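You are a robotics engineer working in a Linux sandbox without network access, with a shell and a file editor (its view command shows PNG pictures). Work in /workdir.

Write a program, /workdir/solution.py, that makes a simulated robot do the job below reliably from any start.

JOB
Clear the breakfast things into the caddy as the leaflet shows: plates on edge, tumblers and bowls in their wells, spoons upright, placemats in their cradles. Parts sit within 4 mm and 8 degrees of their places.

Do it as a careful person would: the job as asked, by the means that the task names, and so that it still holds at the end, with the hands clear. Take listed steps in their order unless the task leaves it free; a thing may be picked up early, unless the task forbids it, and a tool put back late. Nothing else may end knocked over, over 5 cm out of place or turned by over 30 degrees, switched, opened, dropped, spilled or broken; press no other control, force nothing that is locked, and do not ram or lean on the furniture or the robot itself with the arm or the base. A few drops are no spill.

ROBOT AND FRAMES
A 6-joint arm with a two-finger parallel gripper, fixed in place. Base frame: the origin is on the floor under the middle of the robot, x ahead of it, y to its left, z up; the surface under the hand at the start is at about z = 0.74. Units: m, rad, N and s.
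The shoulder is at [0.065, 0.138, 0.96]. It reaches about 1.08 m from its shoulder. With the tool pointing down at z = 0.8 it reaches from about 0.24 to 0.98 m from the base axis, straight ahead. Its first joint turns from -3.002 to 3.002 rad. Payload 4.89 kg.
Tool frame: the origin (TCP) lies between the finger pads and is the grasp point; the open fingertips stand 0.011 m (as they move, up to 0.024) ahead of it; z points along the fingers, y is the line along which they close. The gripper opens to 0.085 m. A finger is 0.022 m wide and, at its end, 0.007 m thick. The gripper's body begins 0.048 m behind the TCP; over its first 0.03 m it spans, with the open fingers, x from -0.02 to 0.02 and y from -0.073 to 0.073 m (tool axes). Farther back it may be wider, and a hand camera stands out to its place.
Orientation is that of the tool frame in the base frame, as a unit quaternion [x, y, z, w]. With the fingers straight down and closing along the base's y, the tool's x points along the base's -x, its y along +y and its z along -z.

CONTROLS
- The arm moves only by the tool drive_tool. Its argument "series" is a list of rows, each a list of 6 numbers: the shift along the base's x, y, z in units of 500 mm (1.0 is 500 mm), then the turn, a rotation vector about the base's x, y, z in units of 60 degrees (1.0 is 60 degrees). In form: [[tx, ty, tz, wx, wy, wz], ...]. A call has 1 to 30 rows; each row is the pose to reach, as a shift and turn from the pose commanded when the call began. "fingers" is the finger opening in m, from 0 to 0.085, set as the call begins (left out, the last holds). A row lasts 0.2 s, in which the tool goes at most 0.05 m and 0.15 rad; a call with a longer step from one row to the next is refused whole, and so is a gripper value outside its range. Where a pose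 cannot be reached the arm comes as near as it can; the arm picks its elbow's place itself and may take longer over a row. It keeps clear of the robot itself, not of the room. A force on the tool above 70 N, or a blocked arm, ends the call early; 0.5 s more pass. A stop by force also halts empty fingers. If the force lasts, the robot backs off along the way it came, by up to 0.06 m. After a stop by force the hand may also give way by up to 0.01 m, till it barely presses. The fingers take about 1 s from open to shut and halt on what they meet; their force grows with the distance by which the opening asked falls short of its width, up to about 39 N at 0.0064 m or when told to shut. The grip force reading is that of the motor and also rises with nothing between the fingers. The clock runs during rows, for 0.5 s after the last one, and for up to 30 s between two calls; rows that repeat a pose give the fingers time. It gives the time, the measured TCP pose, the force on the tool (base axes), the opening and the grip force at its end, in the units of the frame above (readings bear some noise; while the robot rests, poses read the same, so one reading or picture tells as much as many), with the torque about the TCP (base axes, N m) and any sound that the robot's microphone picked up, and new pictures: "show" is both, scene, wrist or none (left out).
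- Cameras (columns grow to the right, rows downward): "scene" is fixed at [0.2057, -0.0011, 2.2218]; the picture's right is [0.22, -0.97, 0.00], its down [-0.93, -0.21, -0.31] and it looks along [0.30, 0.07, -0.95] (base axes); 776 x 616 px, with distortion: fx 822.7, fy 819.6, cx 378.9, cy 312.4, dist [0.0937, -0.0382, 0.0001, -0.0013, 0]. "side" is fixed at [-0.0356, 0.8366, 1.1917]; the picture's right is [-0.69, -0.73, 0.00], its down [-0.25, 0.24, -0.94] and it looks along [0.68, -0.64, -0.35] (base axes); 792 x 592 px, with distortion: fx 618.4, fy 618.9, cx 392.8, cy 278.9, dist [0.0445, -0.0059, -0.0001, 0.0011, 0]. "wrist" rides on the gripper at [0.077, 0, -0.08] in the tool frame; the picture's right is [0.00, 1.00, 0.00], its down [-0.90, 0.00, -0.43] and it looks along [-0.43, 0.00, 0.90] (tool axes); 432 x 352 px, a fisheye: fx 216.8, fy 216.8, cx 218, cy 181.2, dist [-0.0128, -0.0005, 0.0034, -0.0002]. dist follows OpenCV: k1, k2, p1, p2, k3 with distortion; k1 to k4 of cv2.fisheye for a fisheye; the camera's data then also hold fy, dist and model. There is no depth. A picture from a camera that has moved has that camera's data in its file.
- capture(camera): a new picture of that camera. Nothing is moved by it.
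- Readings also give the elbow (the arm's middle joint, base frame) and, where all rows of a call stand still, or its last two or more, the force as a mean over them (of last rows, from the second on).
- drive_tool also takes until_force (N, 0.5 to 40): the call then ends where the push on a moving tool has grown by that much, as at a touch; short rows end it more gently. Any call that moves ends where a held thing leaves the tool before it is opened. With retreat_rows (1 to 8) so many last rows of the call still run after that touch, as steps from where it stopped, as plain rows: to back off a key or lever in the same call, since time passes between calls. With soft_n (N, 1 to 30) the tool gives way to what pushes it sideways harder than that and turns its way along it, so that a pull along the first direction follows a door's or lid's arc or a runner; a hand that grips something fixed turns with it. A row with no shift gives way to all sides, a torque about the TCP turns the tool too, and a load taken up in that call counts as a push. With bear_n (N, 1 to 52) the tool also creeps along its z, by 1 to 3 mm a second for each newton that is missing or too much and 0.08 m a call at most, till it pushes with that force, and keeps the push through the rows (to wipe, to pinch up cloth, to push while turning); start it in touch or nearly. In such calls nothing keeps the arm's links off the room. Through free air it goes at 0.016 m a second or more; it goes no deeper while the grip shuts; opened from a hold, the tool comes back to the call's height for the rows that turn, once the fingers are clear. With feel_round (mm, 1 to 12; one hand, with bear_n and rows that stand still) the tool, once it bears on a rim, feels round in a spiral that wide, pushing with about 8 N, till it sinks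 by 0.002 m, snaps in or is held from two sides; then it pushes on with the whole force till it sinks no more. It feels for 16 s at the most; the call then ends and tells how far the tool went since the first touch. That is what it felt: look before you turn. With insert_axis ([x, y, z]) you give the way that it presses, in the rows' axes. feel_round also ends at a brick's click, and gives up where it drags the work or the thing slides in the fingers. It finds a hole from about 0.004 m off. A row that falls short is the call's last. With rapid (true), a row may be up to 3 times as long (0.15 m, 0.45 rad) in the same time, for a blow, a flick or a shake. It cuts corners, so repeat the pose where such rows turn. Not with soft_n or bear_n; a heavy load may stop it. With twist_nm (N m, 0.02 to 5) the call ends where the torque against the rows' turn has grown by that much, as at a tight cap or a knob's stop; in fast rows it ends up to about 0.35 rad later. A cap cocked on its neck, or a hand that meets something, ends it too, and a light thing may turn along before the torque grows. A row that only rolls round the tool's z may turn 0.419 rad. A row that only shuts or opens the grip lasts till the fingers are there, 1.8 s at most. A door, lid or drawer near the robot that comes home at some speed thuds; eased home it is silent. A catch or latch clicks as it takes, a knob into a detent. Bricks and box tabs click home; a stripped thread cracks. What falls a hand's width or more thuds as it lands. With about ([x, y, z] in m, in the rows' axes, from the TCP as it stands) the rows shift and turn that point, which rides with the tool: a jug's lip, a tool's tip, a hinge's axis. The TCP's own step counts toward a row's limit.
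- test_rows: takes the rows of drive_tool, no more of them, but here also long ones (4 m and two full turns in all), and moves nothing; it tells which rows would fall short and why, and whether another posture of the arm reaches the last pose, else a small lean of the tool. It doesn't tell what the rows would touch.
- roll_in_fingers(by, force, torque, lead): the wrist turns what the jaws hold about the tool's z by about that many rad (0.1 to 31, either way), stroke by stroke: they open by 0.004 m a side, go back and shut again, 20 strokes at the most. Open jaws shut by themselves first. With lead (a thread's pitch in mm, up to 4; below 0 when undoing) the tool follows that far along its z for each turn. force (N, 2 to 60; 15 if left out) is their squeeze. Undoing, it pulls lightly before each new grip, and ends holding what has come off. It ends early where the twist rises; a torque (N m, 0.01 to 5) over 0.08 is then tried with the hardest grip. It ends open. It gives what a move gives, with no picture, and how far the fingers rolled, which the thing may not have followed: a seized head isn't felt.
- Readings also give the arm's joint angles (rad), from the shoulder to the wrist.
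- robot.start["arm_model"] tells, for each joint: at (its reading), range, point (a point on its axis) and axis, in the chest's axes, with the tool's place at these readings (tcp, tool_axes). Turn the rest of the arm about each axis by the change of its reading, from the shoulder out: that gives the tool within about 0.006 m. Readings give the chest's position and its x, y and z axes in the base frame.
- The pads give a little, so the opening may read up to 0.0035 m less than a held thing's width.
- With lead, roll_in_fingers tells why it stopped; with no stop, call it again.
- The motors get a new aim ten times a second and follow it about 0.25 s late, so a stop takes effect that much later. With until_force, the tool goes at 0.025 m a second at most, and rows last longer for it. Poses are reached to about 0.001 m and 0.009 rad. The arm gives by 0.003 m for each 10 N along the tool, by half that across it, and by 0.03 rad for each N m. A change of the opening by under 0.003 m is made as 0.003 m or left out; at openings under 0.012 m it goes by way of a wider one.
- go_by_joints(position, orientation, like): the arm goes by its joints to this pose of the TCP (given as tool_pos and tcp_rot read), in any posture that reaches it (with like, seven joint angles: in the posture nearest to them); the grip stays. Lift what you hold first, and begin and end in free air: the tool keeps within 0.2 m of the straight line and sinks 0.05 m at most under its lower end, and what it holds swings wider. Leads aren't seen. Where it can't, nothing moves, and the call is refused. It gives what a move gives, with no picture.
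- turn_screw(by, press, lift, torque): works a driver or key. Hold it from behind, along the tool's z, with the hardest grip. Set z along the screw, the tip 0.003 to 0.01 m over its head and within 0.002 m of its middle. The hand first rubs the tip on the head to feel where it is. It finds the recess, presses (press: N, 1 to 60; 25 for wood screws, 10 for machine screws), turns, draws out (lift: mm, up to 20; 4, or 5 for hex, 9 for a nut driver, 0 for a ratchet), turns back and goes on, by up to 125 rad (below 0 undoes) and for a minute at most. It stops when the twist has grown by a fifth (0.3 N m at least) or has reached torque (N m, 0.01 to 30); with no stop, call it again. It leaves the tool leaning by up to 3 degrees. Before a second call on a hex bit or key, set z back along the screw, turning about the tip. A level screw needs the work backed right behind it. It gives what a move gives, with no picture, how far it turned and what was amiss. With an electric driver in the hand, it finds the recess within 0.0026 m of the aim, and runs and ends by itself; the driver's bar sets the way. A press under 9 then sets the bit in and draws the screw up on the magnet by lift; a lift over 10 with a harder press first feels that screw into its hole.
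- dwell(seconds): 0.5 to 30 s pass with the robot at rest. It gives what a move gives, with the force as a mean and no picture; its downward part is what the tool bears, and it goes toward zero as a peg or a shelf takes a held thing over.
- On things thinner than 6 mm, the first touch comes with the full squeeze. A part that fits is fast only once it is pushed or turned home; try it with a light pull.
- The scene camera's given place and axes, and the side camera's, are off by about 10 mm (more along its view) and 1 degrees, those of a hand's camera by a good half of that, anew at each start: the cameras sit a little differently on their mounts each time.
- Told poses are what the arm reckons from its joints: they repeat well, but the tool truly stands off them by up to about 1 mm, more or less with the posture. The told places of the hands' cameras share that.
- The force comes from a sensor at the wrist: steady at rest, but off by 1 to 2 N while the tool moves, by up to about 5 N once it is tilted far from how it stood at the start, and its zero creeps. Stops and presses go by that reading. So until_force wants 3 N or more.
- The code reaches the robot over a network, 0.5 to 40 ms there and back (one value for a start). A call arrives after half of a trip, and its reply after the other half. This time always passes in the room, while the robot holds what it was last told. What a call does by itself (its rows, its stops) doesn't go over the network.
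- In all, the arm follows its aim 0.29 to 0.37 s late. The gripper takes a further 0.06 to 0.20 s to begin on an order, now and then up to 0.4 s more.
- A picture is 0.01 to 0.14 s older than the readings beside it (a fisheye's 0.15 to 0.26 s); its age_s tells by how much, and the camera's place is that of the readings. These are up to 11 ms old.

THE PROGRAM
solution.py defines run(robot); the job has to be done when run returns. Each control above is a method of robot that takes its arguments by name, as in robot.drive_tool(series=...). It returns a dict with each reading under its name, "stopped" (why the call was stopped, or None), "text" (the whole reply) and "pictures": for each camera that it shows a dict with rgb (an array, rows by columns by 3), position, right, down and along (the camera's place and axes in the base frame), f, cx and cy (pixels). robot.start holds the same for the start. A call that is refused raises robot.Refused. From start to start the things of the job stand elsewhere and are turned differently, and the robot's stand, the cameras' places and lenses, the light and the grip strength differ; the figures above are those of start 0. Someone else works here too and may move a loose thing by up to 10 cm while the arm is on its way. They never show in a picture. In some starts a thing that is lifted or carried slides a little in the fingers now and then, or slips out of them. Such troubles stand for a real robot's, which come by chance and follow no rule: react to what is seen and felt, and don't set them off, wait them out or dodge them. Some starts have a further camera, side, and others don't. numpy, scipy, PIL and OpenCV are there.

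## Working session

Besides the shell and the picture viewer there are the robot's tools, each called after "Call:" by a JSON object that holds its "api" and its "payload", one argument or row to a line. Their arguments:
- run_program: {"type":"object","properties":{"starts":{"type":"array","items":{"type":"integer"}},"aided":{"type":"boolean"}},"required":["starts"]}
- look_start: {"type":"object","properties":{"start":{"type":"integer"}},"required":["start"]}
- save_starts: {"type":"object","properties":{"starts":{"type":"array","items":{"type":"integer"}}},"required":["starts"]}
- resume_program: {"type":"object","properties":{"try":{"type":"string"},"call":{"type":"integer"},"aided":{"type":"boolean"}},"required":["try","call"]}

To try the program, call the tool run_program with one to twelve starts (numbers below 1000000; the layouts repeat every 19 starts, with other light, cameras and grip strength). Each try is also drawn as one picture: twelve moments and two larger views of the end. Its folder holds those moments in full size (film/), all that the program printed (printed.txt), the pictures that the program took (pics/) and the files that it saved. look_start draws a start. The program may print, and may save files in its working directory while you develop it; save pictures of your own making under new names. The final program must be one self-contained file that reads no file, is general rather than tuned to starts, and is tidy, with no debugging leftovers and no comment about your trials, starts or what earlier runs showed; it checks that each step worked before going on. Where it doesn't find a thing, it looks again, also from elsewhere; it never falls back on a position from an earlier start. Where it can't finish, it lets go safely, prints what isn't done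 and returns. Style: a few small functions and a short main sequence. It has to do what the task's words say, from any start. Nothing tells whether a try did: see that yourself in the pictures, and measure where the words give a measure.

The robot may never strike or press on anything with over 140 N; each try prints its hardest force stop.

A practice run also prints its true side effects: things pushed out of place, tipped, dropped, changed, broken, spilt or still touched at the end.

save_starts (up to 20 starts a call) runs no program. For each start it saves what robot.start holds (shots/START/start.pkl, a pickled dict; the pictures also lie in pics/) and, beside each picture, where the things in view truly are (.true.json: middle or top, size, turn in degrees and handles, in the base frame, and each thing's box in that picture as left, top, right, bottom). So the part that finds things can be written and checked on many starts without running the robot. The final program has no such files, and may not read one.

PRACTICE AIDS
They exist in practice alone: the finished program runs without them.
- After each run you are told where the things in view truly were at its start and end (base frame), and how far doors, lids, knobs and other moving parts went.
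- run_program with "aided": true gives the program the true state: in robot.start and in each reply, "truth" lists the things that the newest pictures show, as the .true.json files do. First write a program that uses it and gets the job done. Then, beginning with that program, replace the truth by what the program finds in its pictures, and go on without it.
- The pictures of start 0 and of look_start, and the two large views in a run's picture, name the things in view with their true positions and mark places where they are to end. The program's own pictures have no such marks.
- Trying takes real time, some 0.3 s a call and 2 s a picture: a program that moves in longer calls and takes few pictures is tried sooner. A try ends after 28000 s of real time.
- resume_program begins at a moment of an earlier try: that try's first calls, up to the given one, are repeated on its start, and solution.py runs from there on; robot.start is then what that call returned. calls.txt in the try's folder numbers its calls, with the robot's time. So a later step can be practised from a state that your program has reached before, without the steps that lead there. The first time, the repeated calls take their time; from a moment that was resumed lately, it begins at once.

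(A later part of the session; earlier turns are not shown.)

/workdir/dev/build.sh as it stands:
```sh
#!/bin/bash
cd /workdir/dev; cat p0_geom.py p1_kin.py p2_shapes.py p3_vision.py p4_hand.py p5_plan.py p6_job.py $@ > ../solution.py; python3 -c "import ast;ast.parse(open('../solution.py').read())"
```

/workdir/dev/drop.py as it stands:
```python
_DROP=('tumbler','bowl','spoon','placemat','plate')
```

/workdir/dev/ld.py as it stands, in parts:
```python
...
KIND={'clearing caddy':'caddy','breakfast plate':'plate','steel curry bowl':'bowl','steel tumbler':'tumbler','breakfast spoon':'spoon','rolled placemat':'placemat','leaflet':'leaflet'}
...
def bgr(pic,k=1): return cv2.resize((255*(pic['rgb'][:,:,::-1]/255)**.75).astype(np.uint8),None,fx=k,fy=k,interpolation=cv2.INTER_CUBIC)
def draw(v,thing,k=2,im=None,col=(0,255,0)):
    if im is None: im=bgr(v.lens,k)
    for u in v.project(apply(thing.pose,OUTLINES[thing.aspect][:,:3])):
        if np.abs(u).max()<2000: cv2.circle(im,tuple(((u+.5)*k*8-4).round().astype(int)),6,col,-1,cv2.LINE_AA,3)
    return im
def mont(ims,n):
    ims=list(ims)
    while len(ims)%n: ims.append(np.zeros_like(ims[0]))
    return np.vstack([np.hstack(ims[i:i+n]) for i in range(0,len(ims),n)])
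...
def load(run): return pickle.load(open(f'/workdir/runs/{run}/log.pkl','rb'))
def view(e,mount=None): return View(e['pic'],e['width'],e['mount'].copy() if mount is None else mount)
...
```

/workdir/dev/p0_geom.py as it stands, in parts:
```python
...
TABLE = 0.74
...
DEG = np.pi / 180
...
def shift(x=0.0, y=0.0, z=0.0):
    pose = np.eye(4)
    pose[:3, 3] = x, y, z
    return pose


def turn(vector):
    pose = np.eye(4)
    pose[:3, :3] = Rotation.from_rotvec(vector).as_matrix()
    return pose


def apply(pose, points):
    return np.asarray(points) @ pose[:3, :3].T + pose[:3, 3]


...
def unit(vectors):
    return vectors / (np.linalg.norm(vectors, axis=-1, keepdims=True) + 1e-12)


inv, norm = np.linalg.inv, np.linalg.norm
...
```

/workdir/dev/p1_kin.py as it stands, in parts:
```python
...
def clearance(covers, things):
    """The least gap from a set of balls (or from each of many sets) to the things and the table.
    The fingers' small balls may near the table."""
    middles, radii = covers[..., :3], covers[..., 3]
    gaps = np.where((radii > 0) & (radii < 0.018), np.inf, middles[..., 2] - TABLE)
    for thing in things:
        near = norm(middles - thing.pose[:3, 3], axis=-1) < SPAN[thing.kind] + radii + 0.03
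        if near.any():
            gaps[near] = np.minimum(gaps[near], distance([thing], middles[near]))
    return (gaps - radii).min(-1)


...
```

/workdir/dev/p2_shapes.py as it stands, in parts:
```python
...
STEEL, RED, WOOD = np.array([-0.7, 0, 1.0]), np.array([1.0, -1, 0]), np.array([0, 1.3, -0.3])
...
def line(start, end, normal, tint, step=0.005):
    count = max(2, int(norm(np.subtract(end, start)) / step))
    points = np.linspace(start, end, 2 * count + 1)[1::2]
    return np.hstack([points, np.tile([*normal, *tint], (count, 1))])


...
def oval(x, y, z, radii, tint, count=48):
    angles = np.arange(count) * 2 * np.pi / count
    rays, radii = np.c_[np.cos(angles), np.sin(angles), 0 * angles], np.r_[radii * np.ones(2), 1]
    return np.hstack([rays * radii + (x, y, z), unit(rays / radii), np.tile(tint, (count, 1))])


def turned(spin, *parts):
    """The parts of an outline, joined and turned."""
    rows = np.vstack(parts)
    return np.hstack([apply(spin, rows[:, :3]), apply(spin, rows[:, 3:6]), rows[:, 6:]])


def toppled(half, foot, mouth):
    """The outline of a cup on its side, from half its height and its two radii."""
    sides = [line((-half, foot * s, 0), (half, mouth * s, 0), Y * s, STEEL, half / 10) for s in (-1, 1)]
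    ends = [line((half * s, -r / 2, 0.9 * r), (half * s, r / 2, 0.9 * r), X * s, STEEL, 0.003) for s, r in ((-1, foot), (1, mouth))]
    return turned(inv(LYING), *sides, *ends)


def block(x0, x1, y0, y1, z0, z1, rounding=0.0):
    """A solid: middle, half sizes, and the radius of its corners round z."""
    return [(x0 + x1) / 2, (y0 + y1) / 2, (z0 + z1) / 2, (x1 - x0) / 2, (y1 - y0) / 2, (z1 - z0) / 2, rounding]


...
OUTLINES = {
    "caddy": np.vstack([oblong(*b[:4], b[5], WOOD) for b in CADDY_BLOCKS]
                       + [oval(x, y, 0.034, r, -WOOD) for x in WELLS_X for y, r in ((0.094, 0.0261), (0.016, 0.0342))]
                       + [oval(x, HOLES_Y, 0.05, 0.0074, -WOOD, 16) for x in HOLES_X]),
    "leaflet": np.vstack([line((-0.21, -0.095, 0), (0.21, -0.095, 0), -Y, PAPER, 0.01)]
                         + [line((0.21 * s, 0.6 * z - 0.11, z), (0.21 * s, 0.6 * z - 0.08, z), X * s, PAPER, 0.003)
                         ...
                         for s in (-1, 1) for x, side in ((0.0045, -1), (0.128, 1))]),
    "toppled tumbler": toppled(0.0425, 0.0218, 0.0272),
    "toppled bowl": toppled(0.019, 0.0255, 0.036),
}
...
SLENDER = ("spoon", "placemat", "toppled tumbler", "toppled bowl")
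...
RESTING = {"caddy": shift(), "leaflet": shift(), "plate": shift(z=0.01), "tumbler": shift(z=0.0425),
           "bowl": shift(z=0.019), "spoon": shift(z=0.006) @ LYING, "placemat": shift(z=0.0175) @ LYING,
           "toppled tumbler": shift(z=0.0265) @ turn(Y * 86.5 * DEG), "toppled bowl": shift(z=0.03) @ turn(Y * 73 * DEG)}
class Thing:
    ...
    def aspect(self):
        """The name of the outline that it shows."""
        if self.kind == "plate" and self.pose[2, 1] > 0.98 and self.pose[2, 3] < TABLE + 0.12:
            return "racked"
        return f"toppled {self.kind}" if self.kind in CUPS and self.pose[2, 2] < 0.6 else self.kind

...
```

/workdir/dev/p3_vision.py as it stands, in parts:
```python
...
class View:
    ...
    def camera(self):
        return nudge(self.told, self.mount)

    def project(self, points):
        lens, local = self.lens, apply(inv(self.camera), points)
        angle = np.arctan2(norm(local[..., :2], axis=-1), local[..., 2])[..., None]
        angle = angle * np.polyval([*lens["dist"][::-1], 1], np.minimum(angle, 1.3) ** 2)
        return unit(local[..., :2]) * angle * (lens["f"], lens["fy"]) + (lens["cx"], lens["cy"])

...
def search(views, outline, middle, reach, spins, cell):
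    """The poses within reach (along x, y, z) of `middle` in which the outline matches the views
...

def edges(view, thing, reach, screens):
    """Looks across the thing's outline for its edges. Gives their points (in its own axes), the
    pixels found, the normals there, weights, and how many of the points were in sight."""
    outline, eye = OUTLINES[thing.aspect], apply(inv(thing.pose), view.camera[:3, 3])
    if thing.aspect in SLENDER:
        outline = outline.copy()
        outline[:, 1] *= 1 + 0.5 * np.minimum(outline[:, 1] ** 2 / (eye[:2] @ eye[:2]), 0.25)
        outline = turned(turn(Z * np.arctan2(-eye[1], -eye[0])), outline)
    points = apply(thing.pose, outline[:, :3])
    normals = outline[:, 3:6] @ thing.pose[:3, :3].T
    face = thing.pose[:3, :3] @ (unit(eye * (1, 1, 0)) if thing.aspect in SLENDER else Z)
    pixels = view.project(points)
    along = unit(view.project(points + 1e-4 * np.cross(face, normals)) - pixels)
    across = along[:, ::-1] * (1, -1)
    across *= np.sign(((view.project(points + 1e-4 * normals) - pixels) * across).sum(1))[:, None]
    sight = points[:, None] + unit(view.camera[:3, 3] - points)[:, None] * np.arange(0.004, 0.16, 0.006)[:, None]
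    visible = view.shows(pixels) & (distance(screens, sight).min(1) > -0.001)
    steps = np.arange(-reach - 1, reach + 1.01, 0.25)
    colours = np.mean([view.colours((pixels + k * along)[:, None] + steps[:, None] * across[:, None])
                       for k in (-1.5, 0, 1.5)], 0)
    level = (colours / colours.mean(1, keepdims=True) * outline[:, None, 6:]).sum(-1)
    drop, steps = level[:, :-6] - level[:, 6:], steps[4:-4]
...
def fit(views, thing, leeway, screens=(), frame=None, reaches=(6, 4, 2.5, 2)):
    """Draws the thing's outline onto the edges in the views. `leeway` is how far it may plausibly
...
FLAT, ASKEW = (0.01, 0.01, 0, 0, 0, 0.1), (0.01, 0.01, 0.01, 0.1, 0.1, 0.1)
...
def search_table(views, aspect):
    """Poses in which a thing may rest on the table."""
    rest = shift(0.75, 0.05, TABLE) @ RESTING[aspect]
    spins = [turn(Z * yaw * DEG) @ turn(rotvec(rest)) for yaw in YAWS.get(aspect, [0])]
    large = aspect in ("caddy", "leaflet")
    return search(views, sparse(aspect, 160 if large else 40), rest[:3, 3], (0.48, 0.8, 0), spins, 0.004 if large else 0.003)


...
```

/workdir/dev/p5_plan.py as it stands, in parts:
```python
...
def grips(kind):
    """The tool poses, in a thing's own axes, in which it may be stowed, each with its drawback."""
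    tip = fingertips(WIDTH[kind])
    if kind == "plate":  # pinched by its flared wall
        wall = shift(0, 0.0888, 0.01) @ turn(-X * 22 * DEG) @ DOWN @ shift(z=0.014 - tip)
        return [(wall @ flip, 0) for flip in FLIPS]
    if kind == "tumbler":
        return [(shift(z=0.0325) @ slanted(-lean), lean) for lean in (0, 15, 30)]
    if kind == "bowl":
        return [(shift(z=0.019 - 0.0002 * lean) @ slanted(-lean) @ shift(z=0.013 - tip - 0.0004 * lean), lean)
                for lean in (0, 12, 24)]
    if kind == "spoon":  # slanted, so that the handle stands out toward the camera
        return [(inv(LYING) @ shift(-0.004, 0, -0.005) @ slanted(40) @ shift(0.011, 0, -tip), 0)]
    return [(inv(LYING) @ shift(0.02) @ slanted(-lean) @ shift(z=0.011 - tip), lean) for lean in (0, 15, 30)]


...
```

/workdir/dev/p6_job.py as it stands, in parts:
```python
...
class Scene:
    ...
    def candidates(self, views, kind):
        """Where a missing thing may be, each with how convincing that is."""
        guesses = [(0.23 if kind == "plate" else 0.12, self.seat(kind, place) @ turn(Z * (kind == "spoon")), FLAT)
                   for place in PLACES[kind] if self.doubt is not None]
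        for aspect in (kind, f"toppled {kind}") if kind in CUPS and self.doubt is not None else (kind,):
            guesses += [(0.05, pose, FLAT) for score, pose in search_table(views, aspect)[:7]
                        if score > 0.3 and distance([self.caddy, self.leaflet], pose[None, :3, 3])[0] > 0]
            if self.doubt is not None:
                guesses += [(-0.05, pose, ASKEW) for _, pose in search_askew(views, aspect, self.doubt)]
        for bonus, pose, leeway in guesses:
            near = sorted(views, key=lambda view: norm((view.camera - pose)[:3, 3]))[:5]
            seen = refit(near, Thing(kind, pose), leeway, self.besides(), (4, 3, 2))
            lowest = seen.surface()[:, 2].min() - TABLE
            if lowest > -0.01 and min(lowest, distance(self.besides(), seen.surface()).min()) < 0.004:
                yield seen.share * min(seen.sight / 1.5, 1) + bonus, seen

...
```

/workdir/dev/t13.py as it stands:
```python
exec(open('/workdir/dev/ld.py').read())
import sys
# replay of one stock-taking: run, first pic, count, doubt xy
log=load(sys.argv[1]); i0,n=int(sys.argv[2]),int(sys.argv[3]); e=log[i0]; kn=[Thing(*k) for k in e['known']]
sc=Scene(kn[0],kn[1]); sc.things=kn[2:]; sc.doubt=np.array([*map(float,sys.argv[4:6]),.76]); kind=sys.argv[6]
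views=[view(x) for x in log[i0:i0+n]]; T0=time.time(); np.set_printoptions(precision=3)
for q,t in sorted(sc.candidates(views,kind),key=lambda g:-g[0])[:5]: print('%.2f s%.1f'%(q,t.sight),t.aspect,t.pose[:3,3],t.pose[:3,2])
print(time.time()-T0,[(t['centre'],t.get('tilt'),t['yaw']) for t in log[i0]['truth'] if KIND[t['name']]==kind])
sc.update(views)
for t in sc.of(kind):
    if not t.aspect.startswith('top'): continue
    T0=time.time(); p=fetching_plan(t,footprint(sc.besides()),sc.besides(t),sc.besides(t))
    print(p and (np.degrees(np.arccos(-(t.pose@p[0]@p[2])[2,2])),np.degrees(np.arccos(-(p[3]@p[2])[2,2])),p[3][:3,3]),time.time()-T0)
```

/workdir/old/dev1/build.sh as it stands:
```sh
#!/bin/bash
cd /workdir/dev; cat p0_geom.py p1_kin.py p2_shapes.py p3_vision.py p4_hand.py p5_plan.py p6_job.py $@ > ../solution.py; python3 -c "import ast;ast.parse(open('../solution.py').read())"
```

```bash
cd /workdir/dev; export OMP_NUM_THREADS=1; python3 t13.py 013_start21 29 4 .786 -.074 tumbler;  python3 t13.py 013_start26 29 4 .7 .109 tumbler; cat > t14.py <<'E'
exec(open('/workdir/dev/ld.py').read())
log=load('013_start24'); views=[view(x) for x in log[48:52]]
np.set_printoptions(precision=3)
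print([(round(s,2),p[:3,3],p[:3,2]) for s,p in search_table(views,'toppled bowl')[:8]])
best=None
for yw in range(0,360,10):
    t=Thing('bowl',shift(.65,-.159,TABLE)@turn(Z*yw*DEG)@RESTING['toppled bowl']); f=fit(views,t,FLAT,(),reaches=(4,3,2))
    if best is None or f.share>best.share: best=f
print(best.share,best.pose)
ims=[]
for v in views:
    im=draw(v,best,4); u=(v.project(best.pose[:3,3])*4).astype(int); ims.append(im[u[1]-130:u[1]+130,u[0]-130:u[0]+130])
cv2.imwrite('/workdir/v/a.png',mont(ims,4))
E
python3 t14.py
```

```text
0.83 s4.0 toppled tumbler [ 0.867 -0.039  0.766] [0.988 0.141 0.061]
0.75 s4.0 toppled tumbler [ 0.868 -0.039  0.766] [0.983 0.138 0.116]
0.55 s2.0 tumbler [0.876 0.291 0.783] [-0. -0.  1.]
0.47 s1.0 tumbler [0.526 0.305 0.783] [-0. -0.  1.]
0.45 s3.9 toppled tumbler [ 0.885 -0.037  0.766] [0.997 0.047 0.061]
4.519710540771484 [([0.877, 0.294, 0.782], 0, -168.0), ([0.867, -0.04, 0.766], 86, -91.0)]
(np.float64(15.393790203622013), np.float64(3.5000000000000506), array([ 0.63 , -0.24 ,  0.766])) 16.003698587417603
0.84 s2.0 tumbler [ 0.687 -0.181  0.783] [-0.  0.  1.]
0.77 s4.0 toppled tumbler [0.787 0.105 0.766] [ 0.996 -0.065  0.061]
0.69 s4.0 toppled tumbler [0.788 0.105 0.765] [ 0.99  -0.073  0.123]
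0.34 s0.8 toppled tumbler [0.379 0.205 0.766] [-0.018 -0.998  0.061]
0.33 s1.6 toppled tumbler [0.649 0.247 0.846] [0.009 0.95  0.311]
4.542508602142334 [([0.786, 0.105, 0.766], 86, -109.0), ([0.689, -0.181, 0.782], 0, -96.0)]
(np.float64(11.500000000000007), np.float64(11.500000000000007), array([0.78 , 0.21 , 0.766])) 10.44467306137085
[(np.float64(0.63), array([ 0.648, -0.163,  0.77 ]), array([-0.   , -0.956,  0.292])), (np.float64(0.58), array([0.873, 0.203, 0.77 ]), array([0.828, 0.478, 0.292])), (np.float64(0.47), array([0.699, 0.086, 0.77 ]), array([-0.733,  0.615,  0.292])), (np.float64(0.46), array([0.879, 0.272, 0.77 ]), array([0.478, 0.828, 0.292])), (np.float64(0.45), array([1.17 , 0.083, 0.77 ]), array([0.942, 0.166, 0.292])), (np.float64(0.45), array([0.873, 0.092, 0.77 ]), array([ 0.942, -0.166,  0.292])), (np.float64(0.44), array([0.396, 0.359, 0.77 ]), array([0.   , 0.956, 0.292])), (np.float64(0.44), array([ 0.84 , -0.043,  0.77 ]), array([ 0.733, -0.615,  0.292]))]
0.5019932773021955 [[-0.004  1.    -0.013  0.65 ]
 [-0.292 -0.014 -0.956 -0.158]
 [-0.956 -0.     0.292  0.77 ]
 [ 0.     0.     0.     1.   ]]
```

View /workdir/v/a.png

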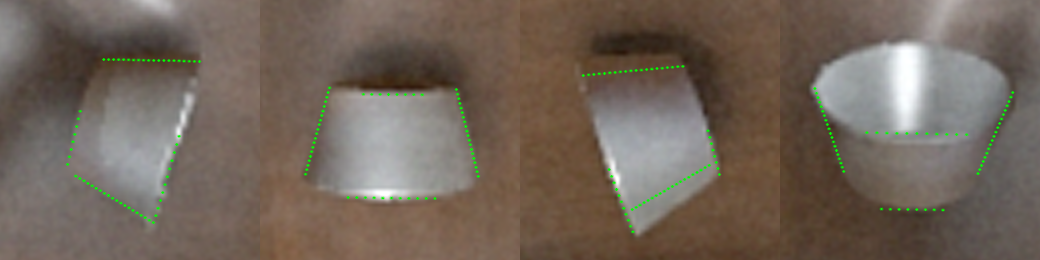

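```bash
cd /workdir/dev; python3 - <<'E'
s=open('p6_job.py').read()
s=s.replace('lowest > -0.01 and','lowest > -0.015 and').replace("guesses += [(0.05, pose, FLAT) for score","guesses += [(0.05 if aspect == kind else 0.1, pose, FLAT) for score")
open('p6_job.py','w').write(s)
E
cat > dr.py <<'E'
# outcome of every test drop in the runs with this prefix
exec(open('/workdir/dev/ld.py').read())
import sys
np.set_printoptions(precision=3)
for d in sorted(glob.glob('/workdir/runs/'+sys.argv[1]+'*')):
    L=open(d+'/trace.txt').read().split('\n'); log=load(os.path.basename(d)); print('#',os.path.basename(d)); last=0
    for i,l in enumerate(L):
        if '[pic' in l: last=int(re.search(r'pic (\d+)',l).group(1))
        if 'DROP' in l:
            kind=l.split()[1]; cad=log[last]['known'][0][1]; at=np.array(re.search(r'\[(.*?)\]',l).group(1).split(),float)
            tr=[(apply(inv(cad),t['centre']),t.get('tilt')) for e in log[last+2:last+4] for t in e['truth'] if KIND[t['name']]==kind]
            old=[apply(inv(cad),p[:3,3]) for k,p in log[last]['known'] if k==kind]
            tr=[t for t in tr if all(norm(t[0]-o)>.01 for o in old)]
            print(l,'->',tr[-1] if tr else None,'pic',last+1,'then',[x.split()[1][:2] if x[0]=='=' else x[15:38] if x[0]=='L' else 'NOTDONE' for x in L[i+2:] if x.startswith(('==','Look','Not'))][:4])
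E
printf "_DROP=('tumbler','bowl','placemat'); _TIMES=2; _ABOVE=0.02\n" > drop.py; ./build.sh drop.py harness.py; export OMP_NUM_THREADS=1; (ROUTE=1 timeout 560 python3 t2.py 0 1 2 3 4 5 6 7 8 > /tmp/a.txt 2>&1 &) ; ROUTE=1 timeout 560 python3 t2.py 9 10 11 12 13 14 15 16 17 18 > /tmp/b.txt 2>&1; sleep 5; cat /tmp/a.txt /tmp/b.txt | sed 's/pl\[l22\] //g; s/sp\[l-39 r0 s0\] //g'
```

```text
0:  | tu[l0] tu[l0] bo[l24] bo[l24] Fsp[l20 r0 s0] ma[l15 g44/5] ma[l0 g45/5]  21s
1:  | tu[l0] tu[l0] bo[l0] bo[l24] Fsp[l0 r0 s0] ma[l15 g44/5] ma[l0 g45/5]  23s
2:  | tu[l0] tu[l0] bo[l0] bo[l24] Fsp[l0 r0 s0] ma[l15 g44/5] ma[l0 g45/5]  23s
3:  Fsp[l-40 r14 s24 g2/15] | tu[l0] tu[l0] bo[l0] bo[l24] Fsp[l0 r10 s0] ma[l15 g44/5] ma[l15 g44/5]  24s
4:  Fsp[l20 r-9 s0] | tu[l15] tu[l0] bo[l24] bo[l24] ma[l15 g44/5] ma[l0 g45/5]  21s
5:  | tu[l0] tu[l0] bo[l0] bo[l24] ma[l15 g44/5] ma[l0 g45/5]  19s
6:  | tu[l30] tu[l0] bo[l0] bo[l0] Fsp[l0 r0 s0] Fsp[l0 r0 s0] ma[l15 g44/5] ma[l0 g45/5]  25s
7:  | tu[l0] tu[l0] bo[l0] bo[l24] Fsp[l-19 r0 s0] ma[l15 g44/5] ma[l0 g45/5]  24s
8:  | tu[l0] tu[l0] bo[l0] bo[l0] Fsp[l20 r0 s0] ma[l15 g44/5] ma[l0 g45/5]  24s
9:  | tu[l0] tu[l0] bo[l12] bo[l0] Fsp[l0 r10 s0] ma[l15 g44/5] ma[l0 g45/5]  24s
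10:  | tu[l15] tu[l0] bo[l0] bo[l24] ma[l15 g44/5] ma[l0 g45/5]  18s
11:  | tu[l0] tu[l0] bo[l0] bo[l0] Fsp[l0 r10 s0] ma[l15 g44/5] ma[l0 g45/5]  24s
12:  | tu[l0] tu[l0] bo[l0] bo[l24] Fsp[l0 r0 s0] Fsp[l0 r0 s0] ma[l15 g44/5] ma[l0 g45/5]  26s
13:  Fbo[l12 g2/18] | tu[l0] tu[l0] bo[l12] bo[l24] Fsp[l-52 r0 s14] Fsp[l0 r10 s0] ma[l15 g44/5] ma[l15 g44/5]  30s
14:  | tu[l15] tu[l0] bo[l0] bo[l24] Fsp[l0 r0 s0] Fsp[l0 r0 s0] ma[l15 g44/5] ma[l0 g45/5]  28s
15:  | tu[l0] tu[l0] bo[l0] bo[l24] Fsp[l0 r0 s0] Fsp[l0 r10 s0] ma[l15 g44/5] ma[l0 g45/5]  27s
16:  | tu[l0] tu[l0] bo[l0] bo[l24] Fsp[l0 r0 s0] ma[l15 g44/5] ma[l0 g45/5]  24s
17:  | tu[l0] tu[l0] bo[l0] bo[l24] Fsp[l0 r0 s0] Fsp[l-19 r0 s0] ma[l15 g44/5] ma[l0 g45/5]  27s
18:  | tu[l0] tu[l0] bo[l0] bo[l24] Fsp[l-19 r0 s0] ma[l15 g44/5] ma[l0 g45/5]  22s
```

```bash
cd /workdir/dev; sed -i 's/shift(z=0.013 - tip - 0.0004 \* lean), lean)/shift(z=0.013 - tip - 0.0004 * lean), 2 * lean)/' p5_plan.py; ./build.sh drop.py harness.py; export OMP_NUM_THREADS=1; (python3 t2.py 0 1 4 > /tmp/a.txt 2>&1 &) ; python3 t2.py 13 14 2 > /tmp/b.txt 2>&1; cat /tmp/a.txt /tmp/b.txt | sed 's/pl\[l22\] //g; s/sp\[l-39 r0 s0\] //g'
```

```text
0:  | tu[l0] tu[l0] bo[l24] bo[l0] Fsp[l20 r0 s0] ma[l15 g44/5] ma[l0 g45/5]  10s
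1:  | tu[l0] tu[l0] bo[l0] bo[l0] Fsp[l0 r0 s0] ma[l15 g44/5] ma[l0 g45/5]  12s
4:  Fsp[l20 r-9 s0] | tu[l15] tu[l0] bo[l12] bo[l0] ma[l15 g44/5] ma[l0 g45/5]  10s
13:  Fbo[l12 g2/18] | tu[l0] tu[l0] bo[l0] bo[l0] Fsp[l-52 r0 s14] Fsp[l0 r10 s0] ma[l15 g44/5] ma[l15 g44/5]  17s
14:  | tu[l15] tu[l0] bo[l0] bo[l0] Fsp[l0 r0 s0] Fsp[l0 r0 s0] ma[l15 g44/5] ma[l0 g45/5]  15s
2:  | tu[l0] tu[l0] bo[l0] bo[l0] Fsp[l0 r0 s0] ma[l15 g44/5] ma[l0 g45/5]  13s
```

Call:
{"api": "run_program", "payload": {
  "starts": [39,40,45,27],
  "aided": true
}}

```text
start 39: the program ran to its end; ended at 2918 s after 1252 calls; force stops 0; side effects: none; picture: runs/014_start39/film.png
truly, at the start (base frame, m): clearing caddy middle [0.641, 0.028, 0.784], turned -90.0 degrees; breakfast plate middle [0.561, 0.326, 0.75], turned -89.0 degrees; steel curry bowl middle [0.725, 0.28, 0.759], turned -84.0 degrees; steel tumbler middle [0.572, 0.569, 0.782], turned -26.0 degrees; breakfast spoon middle [0.945, 0.208, 0.746], turned 71.0 degrees; rolled placemat middle [0.615, 0.47, 0.757], turned 0.0 degrees; breakfast plate middle [0.575, -0.285, 0.75], turned -20.0 degrees; steel curry bowl middle [0.735, -0.235, 0.759], turned -90.0 degrees; steel tumbler middle [0.749, -0.356, 0.782], turned -95.0 degrees; breakfast spoon middle [0.815, -0.296, 0.746], turned -94.0 degrees; rolled placemat middle [0.739, -0.453, 0.757], turned -7.0 degrees
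truly, at the end (base frame, m): clearing caddy middle [0.639, 0.028, 0.784], turned -90.0 degrees; breakfast plate middle [0.748, 0.11, 0.841], turned -91.0 degrees; steel curry bowl middle [0.654, -0.03, 0.771], turned -94.0 degrees; steel tumbler middle [0.528, 0.622, 0.765], turned 29.0 degrees; breakfast spoon middle [0.646, 0.152, 0.824], turned 16.0 degrees; rolled placemat middle [0.532, 0.027, 0.769], turned -90.0 degrees; breakfast plate middle [0.716, 0.116, 0.841], turned 90.0 degrees; steel curry bowl middle [0.657, -0.109, 0.771], turned -86.0 degrees; steel tumbler middle [0.674, -0.384, 0.782], turned -94.0 degrees; breakfast spoon middle [0.647, 0.073, 0.824], turned 20.0 degrees; rolled placemat middle [0.587, 0.029, 0.769], turned -90.0 degrees; leaflet middle [0.979, -0.137, 0.873], turned -86.0 degrees
{'Looking again: test drop': 4, 'Looking again: the fingers landed on something': 46, 'Looking again: the tumbler has been moved': 1, 'Not done: a tumbler is not in its place': 2}

start 40: the program ran to its end; ended at 3879 s after 1587 calls; force stops 0; side effects: none; picture: runs/014_start40/film.png
truly, at the start (base frame, m): clearing caddy middle [0.635, 0.035, 0.784], turned -89.0 degrees; breakfast plate middle [0.572, 0.329, 0.75], turned -90.0 degrees; steel curry bowl middle [0.914, 0.113, 0.759], turned 147.0 degrees; steel tumbler middle [0.877, 0.294, 0.782], turned -168.0 degrees; breakfast spoon middle [0.753, 0.343, 0.746], turned 112.0 degrees; rolled placemat middle [0.73, 0.512, 0.757], turned 6.0 degrees; breakfast plate middle [0.575, -0.285, 0.75], turned -20.0 degrees; steel curry bowl middle [0.735, -0.235, 0.759], turned -90.0 degrees; steel tumbler middle [0.744, -0.356, 0.782], turned -87.0 degrees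; breakfast spoon middle [0.821, -0.201, 0.746], turned -75.0 degrees; rolled placemat middle [0.653, -0.433, 0.757], turned 0.0 degrees
truly, at the end (base frame, m): clearing caddy middle [0.635, 0.036, 0.784], turned -89.0 degrees; breakfast plate middle [0.742, 0.122, 0.841], turned -90.0 degrees; steel curry bowl middle [0.838, -0.094, 0.77], turned 137.0 degrees; steel tumbler middle [0.887, -0.015, 0.766], turned 164.0 degrees; breakfast spoon middle [0.64, 0.159, 0.824], turned 18.0 degrees; rolled placemat middle [0.53, 0.034, 0.769], turned 91.0 degrees; breakfast plate middle [0.71, 0.122, 0.841], turned 93.0 degrees; steel curry bowl middle [0.653, -0.1, 0.771], turned -98.0 degrees; steel tumbler middle [0.744, -0.356, 0.782], turned -87.0 degrees; breakfast spoon middle [0.641, 0.082, 0.824], turned 24.0 degrees; rolled placemat middle [0.583, 0.035, 0.769], turned -89.0 degrees; leaflet middle [1.003, -0.209, 0.873], turned -95.0 degrees
{'Looking again: test drop': 4, 'Looking again: the fingers landed on something': 47, 'Looking again: the bowl is not where it was': 23, 'Looking again: the bowl has been moved': 1, 'Not done: a tumbler is not in its place': 2, 'Not done: a bowl is not in its place': 1}

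start 45: the program ran to its end; ended at 3402 s after 1419 calls; force stops 0; side effects: none; picture: runs/014_start45/film.png
truly, at the start (base frame, m): clearing caddy middle [0.575, 0.179, 0.784], turned -93.0 degrees; breakfast plate middle [0.525, 0.475, 0.75], turned -90.0 degrees; steel curry bowl middle [0.678, 0.515, 0.759], turned 5.0 degrees; steel tumbler middle [0.849, 0.289, 0.782], turned -167.0 degrees; breakfast spoon middle [0.753, 0.395, 0.746], turned 89.0 degrees; rolled placemat middle [0.566, 0.618, 0.757], turned 3.0 degrees; breakfast plate middle [0.525, -0.135, 0.75], turned -20.0 degrees; steel curry bowl middle [0.688, -0.073, 0.759], turned -90.0 degrees; steel tumbler middle [0.689, -0.181, 0.782], turned -96.0 degrees; breakfast spoon middle [0.76, -0.065, 0.746], turned -91.0 degrees; rolled placemat middle [0.648, -0.334, 0.757], turned -9.0 degrees
truly, at the end (base frame, m): clearing caddy middle [0.507, -0.081, 0.784], turned -67.0 degrees; breakfast plate middle [0.574, 0.041, 0.841], turned -66.0 degrees; steel curry bowl middle [0.425, -0.089, 0.781], turned 165.0 degrees; steel tumbler middle [0.617, -0.098, 0.794], turned -136.0 degrees; breakfast spoon middle [0.47, 0.038, 0.824], turned 23.0 degrees; rolled placemat middle [0.901, 0.209, 0.757], turned -15.0 degrees; breakfast plate middle [0.545, 0.026, 0.841], turned 109.0 degrees; steel curry bowl middle [0.545, -0.129, 0.771], turned -99.0 degrees; steel tumbler middle [0.648, -0.17, 0.794], turned -100.0 degrees; breakfast spoon middle [0.501, -0.035, 0.825], turned 26.0 degrees; rolled placemat middle [0.448, -0.208, 0.785], turned 77.0 degrees
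{'Looking again: stopped in row 13: the held thing left the tool; the commanded pose is now': 1, 'Looking again: test drop': 4, 'Looking again: the bowl is not where it was': 1, 'Looking again: the placemat did not go in': 2, 'Looking again: something is in the way': 2, 'Looking again: stopped in row 4: the held thing left the tool; the commanded pose is now t': 1, 'Not done: a bowl is not in its place': 1, 'Not done: a placemat is not in its place': 2}

start 27: the program ran to its end; ended at 1276 s after 517 calls; force stops 0; side effects: cl mat0 on the floor; picture: runs/014_start27/film.png
truly, at the start (base frame, m): clearing caddy middle [0.559, -0.029, 0.784], turned 15.0 degrees; breakfast plate middle [0.453, 0.27, 0.75], turned -95.0 degrees; steel curry bowl middle [0.609, 0.277, 0.759], turned -80.0 degrees; steel tumbler middle [0.85, 0.142, 0.782], turned 164.0 degrees; breakfast spoon middle [0.733, 0.297, 0.746], turned 71.0 degrees; rolled placemat middle [0.596, 0.412, 0.757], turned 1.0 degrees; breakfast plate middle [0.475, -0.335, 0.75], turned -20.0 degrees; steel curry bowl middle [0.642, -0.3, 0.759], turned -92.0 degrees; steel tumbler middle [0.498, -0.584, 0.782], turned 147.0 degrees; breakfast spoon middle [0.73, -0.325, 0.746], turned -80.0 degrees; rolled placemat middle [0.515, -0.486, 0.757], turned 1.0 degrees
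truly, at the end (base frame, m): clearing caddy middle [0.559, -0.029, 0.784], turned 14.0 degrees; breakfast plate middle [0.457, 0.025, 0.841], turned -161.0 degrees; steel curry bowl middle [0.687, 0.02, 0.771], turned -84.0 degrees; steel tumbler middle [0.668, 0.096, 0.794], turned 64.0 degrees; breakfast spoon middle [0.514, -0.035, 0.824], turned 103.0 degrees; rolled placemat middle [0.065, 0.454, 0.018], turned -10.0 degrees; breakfast plate middle [0.448, 0.055, 0.841], turned 15.0 degrees; steel curry bowl middle [0.61, 0.001, 0.771], turned -93.0 degrees; steel tumbler middle [0.591, 0.076, 0.794], turned 148.0 degrees; breakfast spoon middle [0.436, -0.052, 0.824], turned 110.0 degrees; rolled placemat middle [0.572, -0.081, 0.769], turned 14.0 degrees; leaflet middle [0.891, -0.156, 0.873], turned -93.0 degrees
{'Looking again: test drop': 4, 'Not done: a placemat is not in its place': 1}
```

```bash
cd /workdir/dev; OMP_NUM_THREADS=1 python3 dr.py 014 | cut -c1-220; grep -m2 -B7 "landed on" ../runs/014_start39/trace.txt | cut -c1-150
```

```text
# 014_start27
  DROP tumbler at 16 [0.207 0.094 0.088] -> (array([0.289, 0.101, 0.026]), 86) pic 33 then ['tu', 'tu', 'test drop', 'tu']
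  DROP tumbler at 20 [0.166 0.091 0.088] -> (array([0.167, 0.092, 0.078]), 0) pic 43 then ['tu', 'bo', 'bo', 'sp']
  DROP placemat at 8 [0.058 0.294 0.049] -> (array([0.059, 0.294, 0.018]), 15) pic 73 then ['pl', 'test drop', 'pl', 'NOTDONE']
  DROP placemat at 3 [0.101 0.257 0.124] -> (array([-0.355,  0.593, -0.722]), 19) pic 79 then ['test drop', 'pl', 'NOTDONE']
# 014_start39
  DROP tumbler at 2 [-0.515 -0.06   0.083] -> (array([-0.561, -0.094,  0.026]), 86) pic 20 then ['tu', 'test drop', 'tu', 'the fingers landed on s']
  DROP tumbler at 3 [-0.508 -0.08   0.077] -> (array([-0.595, -0.107,  0.025]), 87) pic 26 then ['tu', 'the fingers landed on s', 'tu', 'the fingers landed on s']
  DROP bowl at 15 [-0.11  -0.124  0.064] -> (array([-0.108, -0.113,  0.047]), 36) pic 102 then ['bo', 'test drop', 'bo', 'bo']
  DROP bowl at 23 [ 0.051 -0.005  0.069] -> (array([0.057, 0.009, 0.042]), 42) pic 108 then ['bo', 'bo', 'sp', 'sp']
# 014_start40
  DROP tumbler at 15 [-0.015  0.275  0.093] -> (array([0.055, 0.25 , 0.026]), 86) pic 20 then ['tu', 'the fingers landed on s', 'tu', 'the fingers landed on s']
  DROP bowl at 15 [0.097 0.174 0.084] -> (array([0.133, 0.2  , 0.03 ]), 73) pic 90 then ['bo', 'the bowl is not where i', 'bo', 'the bowl is not where i']
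  DROP placemat at 17 [ 0.113 -0.062  0.064] -> (array([ 0.109, -0.053,  0.049]), 45) pic 158 then ['pl', 'test drop', 'pl', 'pl']
  DROP placemat at 12 [ 0.058 -0.053  0.067] -> (array([ 0.057, -0.052,  0.044]), 45) pic 164 then ['pl', 'pl', 'tu', 'the fingers landed on s']
# 014_start45
  DROP bowl at 21 [-0.018 -0.027  0.079] -> (array([-0.009, -0.061,  0.042]), 73) pic 34 then ['bo', 'test drop', 'bo', 'the bowl is not where i']
  DROP bowl at 3 [0.234 0.109 0.034] -> (array([0.231, 0.106, 0.019]), 0) pic 52 then ['bo', 'the bowl is not where i', 'bo', 'sp']
  DROP placemat at 2 [ 0.326 -0.079  0.044] -> (array([ 0.323, -0.078,  0.018]), 15) pic 103 then ['pl', 'test drop', 'pl', 'pl']
  DROP placemat at 4 [ 0.324 -0.073  0.038] -> (array([ 0.326, -0.068,  0.018]), 22) pic 109 then ['pl', 'pl', 'pl', 'pl']
  fit update placemat n4 share 0.80 sight 4.00 moved [ 0.1  0.  -0. ] 0.0deg err [ 0.6 -0.4 -0.5]
  cand tumbler 0.60(0.50 s1.7 [0.718 0.272 0.766] t86) 0.57(0.47 s4.0 [0.528 0.623 0.766] t86) 0.54(0.49 s2.4 [0.658 0.299 0.783] t0) 0.33(0.38 s4.0 [
== tumbler from [0.528 0.623 0.766] to [ 0.734 -0.028  0.794] opening 0.078  t=271 cpu=35
    [pic 30 call 117 grasp]
  fit grasp tumbler n1 share 0.59 sight 1.00 moved [ 0.4 -2.  -0. ] 1.0deg err [-0.4  1.2 -1.5]
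    [call 119] stopped in row 17: the force on the tool changed by as much as was ask F=[1.8, 0.1, -0.2] w=0.0781
  feel short 14.4 grasp
Looking again: the fingers landed on something
--
  fit update placemat n3 share 0.81 sight 2.81 moved [-0.3  0.4 -0. ] 0.2deg err [ 0.9 -0.8 -0.5]
  fit update tumbler n4 share 0.43 sight 4.00 moved [-0.6  2.1 -0. ] 0.2deg err [ 0.2 -0.9 -1.5]
== tumbler from [0.528 0.623 0.766] to [ 0.734 -0.028  0.794] opening 0.078  t=320 cpu=36
    [pic 35 call 136 grasp]
  fit grasp tumbler n1 share 0.56 sight 1.00 moved [ 0.4 -1.9 -0. ] 0.6deg err [-0.2  1.  -1.5]
    [call 138] stopped in row 17: the force on the tool changed by as much as was ask F=[1.5, 0.0, 0.2] w=0.0781
  feel short 15.0 grasp
Looking again: the fingers landed on something
```

```bash
cd /workdir/dev; python3 - <<'E'
import pickle,numpy as np
l=pickle.load(open('/workdir/runs/014_start45/log.pkl','rb')); last=None
for i,e in enumerate(l):
    c=[t for t in e['truth'] if 'caddy' in t['name']]
    if c and (last is None or np.linalg.norm(np.subtract(c[0]['centre'],last))>.0025): print(i,e['n'],e['by'],c[0]['centre'],c[0]['yaw']); last=c[0]['centre']
E
grep -n "^==\|^Look\|DROP\|cand bowl\|\[pic.*grasp" ../runs/014_start45/trace.txt | sed -n '10,48p' | cut -c1-175
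```

```text
0 3 tour [0.575, 0.179, 0.784] -93.0
175 677 tour [0.539, -0.125, 0.784] -63.0
193 721 check_grip [0.506, -0.091, 0.784] -66.0
194 733 tour [0.507, -0.081, 0.784] -67.0
66:Looking again: stopped in row 13: the held thing left the tool; the commanded pose is now the measured one
79:== tumbler from [ 0.565 -0.058  0.782] to [0.659 0.038 0.794] opening 0.078  t=243 cpu=32
80:    [pic 28 call 105 grasp]
90:== bowl from [0.677 0.514 0.759] to [0.586 0.121 0.771] opening 0.085  t=282 cpu=34
91:    [pic 32 call 122 grasp]
97:  DROP bowl at 21 [-0.018 -0.027  0.079]
98:Looking again: test drop
111:  cand bowl 0.87(0.82 s2.6 [ 0.685 -0.073  0.759] t0) 0.42(0.61 s0.8 [0.382 0.66  0.77 ] t73) 0.41(0.31 s4.0 [0.509 0.191 0.77 ] t73) 0.35(0.40 s2.7 [0.66  0.041 0.802] t2
126:  cand bowl 0.89(0.84 s3.9 [ 0.686 -0.073  0.759] t0) 0.49(0.39 s2.6 [ 0.689 -0.081  0.77 ] t73) 0.40(0.30 s2.5 [ 0.686 -0.059  0.77 ] t73) 0.38(0.42 s1.0 [0.373 0.76  0.7
143:  cand bowl 0.89(0.84 s3.5 [ 0.687 -0.072  0.759] t0) 0.51(0.41 s2.1 [ 0.685 -0.063  0.77 ] t73) 0.35(0.25 s2.5 [ 0.671 -0.081  0.77 ] t73) 0.34(0.24 s5.0 [0.504 0.191 0.7
144:== bowl from [ 0.687 -0.073  0.759] to [0.586 0.121 0.771] opening 0.085  t=398 cpu=60
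145:    [pic 50 call 173 grasp]
149:  DROP bowl at 3 [0.234 0.109 0.034]
150:Looking again: test drop
162:  cand bowl 0.97(0.92 s4.0 [ 0.664 -0.058  0.759] t0) 0.87(0.92 s4.0 [ 0.664 -0.058  0.758] t1) 0.49(0.54 s3.6 [0.668 0.118 0.811] t11) 0.46(0.42 s1.3 [0.817 0.328 0.77 ] 
177:  cand bowl 0.93(0.88 s5.0 [ 0.664 -0.058  0.759] t0) 0.83(0.88 s5.0 [ 0.664 -0.058  0.758] t1) 0.51(0.41 s3.2 [ 0.66  -0.045  0.77 ] t73) 0.48(0.38 s3.9 [0.501 0.193 0.77
194:  cand bowl 0.99(0.94 s5.0 [ 0.664 -0.058  0.759] t0) 0.89(0.94 s5.0 [ 0.664 -0.058  0.758] t1) 0.55(0.45 s3.0 [0.503 0.194 0.77 ] t73) 0.54(0.44 s3.1 [ 0.661 -0.046  0.77
195:== bowl from [0.503 0.194 0.77 ] to [0.51  0.42  0.759] opening 0.085  t=521 cpu=91
196:    [pic 68 call 225 grasp]
198:Looking again: the bowl is not where it was
211:  cand bowl 0.92(0.87 s2.5 [ 0.662 -0.058  0.759] t0) 0.45(0.50 s3.0 [0.67  0.115 0.809] t10) 0.42(0.47 s2.4 [0.652 0.022 0.822] t20) 0.41(0.46 s3.2 [0.664 0.116 0.822] t6
225:  cand bowl 0.89(0.84 s3.7 [ 0.663 -0.058  0.759] t0) 0.48(0.38 s2.6 [ 0.67  -0.065  0.77 ] t73) 0.44(0.34 s2.4 [ 0.666 -0.047  0.77 ] t73) 0.39(0.44 s4.1 [0.663 0.117 0.8
241:  cand bowl 0.87(0.82 s3.1 [ 0.663 -0.058  0.759] t0) 0.55(0.45 s2.0 [ 0.668 -0.05   0.77 ] t73) 0.41(0.46 s4.1 [0.65  0.028 0.826] t14) 0.36(0.41 s3.7 [0.656 0.114 0.818]
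242:== bowl from [ 0.662 -0.058  0.759] to [0.586 0.12  0.771] opening 0.085  t=626 cpu=118
243:    [pic 85 call 267 grasp]
253:== spoon from [0.752 0.396 0.746] to [0.72  0.45  0.746] opening 0.022  t=670 cpu=122
254:    [pic 89 call 284 grasp]
264:== spoon from [0.72  0.45  0.746] to [0.589 0.303 0.824] opening 0.022  t=712 cpu=124
265:    [pic 93 call 302 grasp]
276:== spoon from [ 0.758 -0.064  0.746] to [0.584 0.223 0.824] opening 0.022  t=776 cpu=125
277:    [pic 97 call 330 grasp]
286:== placemat from [ 0.648 -0.333  0.757] to [0.52  0.182 0.769] opening 0.055  t=844 cpu=127
287:    [pic 101 call 358 grasp]
291:  DROP placemat at 2 [ 0.326 -0.079  0.044]
292:Looking again: test drop
304:  cand bowl 1.12(1.00 s3.0 [0.585 0.119 0.771] t0) 0.56(0.46 s3.0 [0.512 0.2   0.77 ] t73) 0.38(0.59 s0.9 [0.7   0.052 0.759] t0) 0.31(0.78 s0.4 [0.785 0.178 0.77 ] t73) 0
306:== placemat from [ 0.475 -0.14   0.757] to [ 0.51  -0.15   0.758] opening 0.055  t=909 cpu=146
307:    [pic 107 call 385 grasp]
311:  DROP placemat at 4 [ 0.324 -0.073  0.038]
```

```bash
cd /workdir/dev; cat > ed.py <<'E'
def sub(f,*pairs):
    s=open(f).read()
    for a,b in pairs:
        assert a in s,(f,a)
        s=s.replace(a,b)
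    open(f,'w').write(s)
def cut(f,start,end,new):
    s=open(f).read(); a=s.index(start); b=s.index(end,a) if end else len(s)
    open(f,'w').write(s[:a]+new+s[b:])
E
python3 - <<'E'
exec(open('ed.py').read())
cut('p2_shapes.py','def toppled(','def block(','''def toppled(half, foot, mouth):
    """The outline of a cup on its side, from half its height and its two radii."""
    sides = [line((0, foot * s, -half), (0, (mouth - 0.0015) * s, half), Y * s, STEEL, 0.004) for s in (-1, 1)]
    ends = np.vstack([oval(0, 0, -half, foot, STEEL, 32), oval(0, 0, half, mouth, STEEL, 48)])
    ends[:, 3:6] = unit(ends[:, 3:6] + np.sign(ends[:, 2:3]) * Z)
    return np.vstack([*sides, ends])


''')
sub('p2_shapes.py',('toppled(0.0425, 0.0218, 0.0272)','toppled(0.042, 0.0218, 0.029)'),('toppled(0.019, 0.0255, 0.036)','toppled(0.0185, 0.025, 0.037)'))
cut('p3_vision.py','def edges(','    across = along','''def silhouette(aspect, eye):
    """The outline as it is seen from the eye (in the thing's axes), and its direction at each point."""
    outline = OUTLINES[aspect].copy()
    if aspect not in SLENDER:
        return outline, np.cross(Z, outline[:, 3:6])
    outline[:, 1] *= 1 + 0.5 * np.minimum(outline[:, 1] ** 2 / (eye[:2] @ eye[:2]), 0.25)
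    outline = turned(turn(Z * np.arctan2(-eye[1], -eye[0])), outline)
    directions = np.cross(unit(eye * (1, 1, 0)), outline[:, 3:6])
    if not aspect.startswith("toppled"):
        return outline, directions
    ends, facing = outline[:, 5] != 0, (eye - outline[:, :3]) * outline[:, 3:6]
    directions[ends] = np.cross(Z, outline[ends, 3:6])
    shown = ~ends | (facing[:, :2].sum(1) * facing[:, 2] < 0)  # where just one of wall and end faces the eye
    return outline[shown], directions[shown]


def edges(view, thing, reach, screens):
    """Looks across the thing's outline for its edges. Gives their points (in its own axes), the
    pixels found, the normals there, weights, and how many of the points were in sight."""
    outline, directions = silhouette(thing.aspect, apply(inv(thing.pose), view.camera[:3, 3]))
    points, normals = apply(thing.pose, outline[:, :3]), outline[:, 3:6] @ thing.pose[:3, :3].T
    pixels = view.project(points)
    along = unit(view.project(apply(thing.pose, outline[:, :3] + 1e-4 * directions)) - pixels)
''')
sub('p1_kin.py',('''    The fingers' small balls may near the table."""''','''    The fingers' small balls may go right down to the table."""'''),
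('''    gaps = np.where((radii > 0) & (radii < 0.018), np.inf, middles[..., 2] - TABLE)
''','''    gaps = middles[..., 2] - TABLE
    gaps = np.where((radii > 0) & (radii < 0.018), radii + 20 * (gaps - radii + 0.0025), gaps)
'''))
sub('p6_job.py',("(0.05 if aspect == kind else 0.1, pose, FLAT)","(0.05, pose, FLAT)"))
E
cat > t15.py <<'E'
exec(open('/workdir/dev/ld.py').read())
import sys
np.set_printoptions(precision=3)
C=[('013_start24',48,'bowl'),('014_start45',34,'bowl'),('014_start45',103,'bowl'),('014_start40',90,'bowl'),('014_start39',102,'bowl'),('014_start39',108,'bowl'),('014_start40',20,'tumbler'),('014_start39',20,'tumbler'),('014_start39',26,'tumbler'),('013_start21',29,'tumbler'),('014_start27',33,'tumbler')]
for run,i0,kind in C[int(sys.argv[1])::2]:
    log=load(run); e=log[i0]; kn=[Thing(*k) for k in e['known']]
    sc=Scene(kn[0],kn[1]); sc.things=kn[2:]
    tr=[t for x in log[i0:i0+3] for t in x['truth'] if KIND[t['name']]==kind and t['tilt']>20][-1]; c=np.array(tr['centre']); sc.doubt=c+(.03,-.04,0)
    n=next(k for k in range(1,5) if k==4 or log[i0+k]['by']!='tour'); views=[view(x) for x in log[i0:i0+n]]
    others=[np.array(t['centre']) for x in log[i0:i0+3] for t in x['truth'] if KIND[t['name']]==kind]
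    g=sorted(sc.candidates(views,kind),key=lambda g:-g[0]); good=[x for x in g if norm(x[1].pose[:3,3]-c)<.006]; bad=[x for x in g if all(norm(x[1].pose[:3,3]-o)>.006 for o in others)]
    print(run,i0,kind,c,tr['tilt'],'| good',['%.2f t%d e%.0f'%(q,np.degrees(np.arccos(t.pose[2,2])),1000*norm(t.pose[:3,3]-c)) for q,t in good[:2]],'bad',['%.2f t%d e%.0f'%(q,np.degrees(np.arccos(min(t.pose[2,2],1))),1000*min(norm(t.pose[:3,3]-o) for o in others)) for q,t in bad[:3]],flush=True)
E
export OMP_NUM_THREADS=1; python3 t15.py 0 > /tmp/a.txt 2>&1 & python3 t15.py 1 >/tmp/b.txt 2>&1; wait; cat /tmp/a.txt /tmp/b.txt
```

```text
013_start24 48 bowl [ 0.65  -0.159  0.77 ] 73 | good ['0.57 t73 e1', '0.47 t68 e1'] bad ['0.40 t0 e471', '0.35 t73 e209', '0.32 t0 e454']
014_start45 103 bowl [0.513 0.188 0.781] 73 | good [] bad ['0.58 t73 e14', '0.49 t79 e12', '0.40 t0 e133']
014_start39 102 bowl [0.526 0.135 0.787] 36 | good ['0.83 t35 e2'] bad ['0.38 t0 e29', '0.30 t73 e19', '0.28 t61 e136']
014_start40 20 tumbler [ 0.887 -0.015  0.766] 86 | good ['0.55 t86 e2', '0.47 t86 e3'] bad ['0.35 t0 e150', '0.31 t0 e537', '0.28 t86 e493']
014_start39 26 tumbler [0.528 0.622 0.765] 87 | good ['0.39 t86 e2'] bad ['0.54 t0 e349', '0.36 t86 e403', '0.31 t0 e570']
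014_start27 33 tumbler [0.813 0.14  0.766] 86 | good ['0.83 t86 e1', '0.72 t86 e1'] bad ['0.41 t0 e12', '0.37 t85 e113', '0.34 t0 e435']
014_start45 34 bowl [0.514 0.192 0.782] 73 | good ['0.57 t72 e1'] bad ['0.38 t73 e13', '0.36 t14 e172', '0.33 t27 e125']
014_start40 90 bowl [ 0.838 -0.094  0.77 ] 73 | good ['0.52 t73 e2'] bad ['0.38 t0 e292', '0.35 t73 e15', '0.34 t0 e349']
014_start39 108 bowl [ 0.65  -0.029  0.782] 42 | good ['0.83 t40 e2'] bad ['0.53 t0 e13', '0.40 t73 e14', '0.33 t0 e452']
014_start39 20 tumbler [0.541 0.588 0.766] 86 | good ['0.59 t86 e2', '0.50 t86 e2'] bad ['0.49 t0 e316', '0.35 t0 e487', '0.29 t86 e449']
013_start21 29 tumbler [ 0.867 -0.04   0.766] 86 | good ['0.72 t86 e1', '0.63 t86 e1'] bad ['0.47 t0 e351', '0.29 t0 e136', '0.29 t86 e29']
```

```bash
cd /workdir/dev; cat > t16.py <<'E'
exec(open('/workdir/dev/ld.py').read())
ims=[]
for run,i0,kind,c,z in [('014_start39',26,'tumbler',(.528,.622),0),('014_start40',20,'tumbler',(.887,-.015),0),('014_start40',90,'bowl',(.838,-.094),0),('014_start45',103,'bowl',(.513,.188),.0118)]:
    log=load(run); views=[view(x) for x in log[i0:i0+4] if x['by']=='tour']; best=None
    for yw in range(0,360,10):
        t=Thing(kind,shift(*c,TABLE+z)@turn(Z*yw*DEG)@RESTING['toppled '+kind]); f=fit(views,t,(.002,.002,0,0,0,.1),(),reaches=(4,3,2))
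        if best is None or f.share>best.share: best=f
    print(best.share)
    for v in (views+views)[:4]:
        im=bgr(v.lens,3); o,_=silhouette(best.aspect,apply(inv(best.pose),v.camera[:3,3]))
        p,px,nr,w,_=edges(v,best,2,()); ok=np.abs(((v.project(apply(best.pose,p))-px)*nr).sum(1))<1.6
        for u in v.project(apply(best.pose,o[:,:3])): cv2.circle(im,tuple(((u+.5)*3).astype(int)),1,(0,0,255),-1)
        for u,ww in zip(v.project(apply(best.pose,p[ok])),w[ok]): cv2.circle(im,tuple(((u+.5)*3).astype(int)),1,(0,255,0) if ww>.7 else (0,255,255),-1)
        u=(v.project(best.pose[:3,3])*3).astype(int); ims.append(im[u[1]-105:u[1]+105,u[0]-125:u[0]+125])
cv2.imwrite('/workdir/v/a.png',mont(ims,4))
E
OMP_NUM_THREADS=1 python3 t16.py
```

```text
0.34962838737356233
0.49770310785097804
0.4726355609486532
0.7724335980370723Traceback (most recent call last):
  File "/workdir/dev/t16.py", line 15, in <module>
    cv2.imwrite('/workdir/v/a.png',mont(ims,4))
                                   ~~~~^^^^^^^
  File "<string>", line 15, in mont
    return _nx.concatenate(arrs, 0, dtype=dtype, casting=casting)
           ~~~~~~~~~~~~~~~^^^^^^^^^^^^^^^^^^^^^^^^^^^^^^^^^^^^^^^
ValueError: all the input array dimensions except for the concatenation axis must match exactly, but along dimension 1, the array at index 0 has size 1000 and the array at index 3 has size 726
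```

View /workdir/v/a.png

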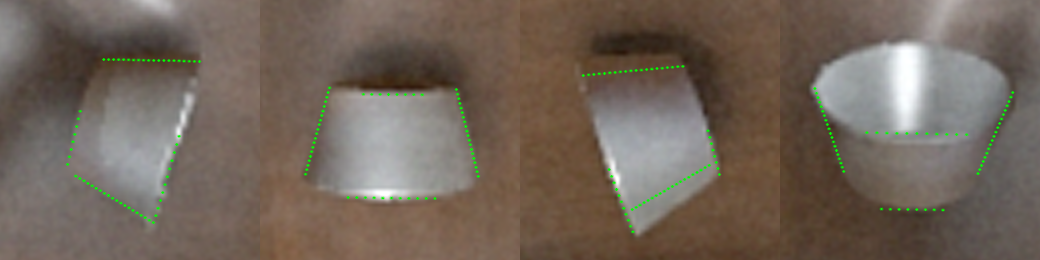

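```bash
cd /workdir/dev; sed -i 's/ims.append(im\[u\[1\]-105:u\[1\]+105,u\[0\]-125:u\[0\]+125\])/ims.append(cv2.getRectSubPix(im,(250,210),(float(u[0]),float(u[1]))))/' t16.py; OMP_NUM_THREADS=1 python3 t16.py
```

```text
0.34962838737356233
0.49770310785097804
0.4726355609486532
0.7724335980370723
```

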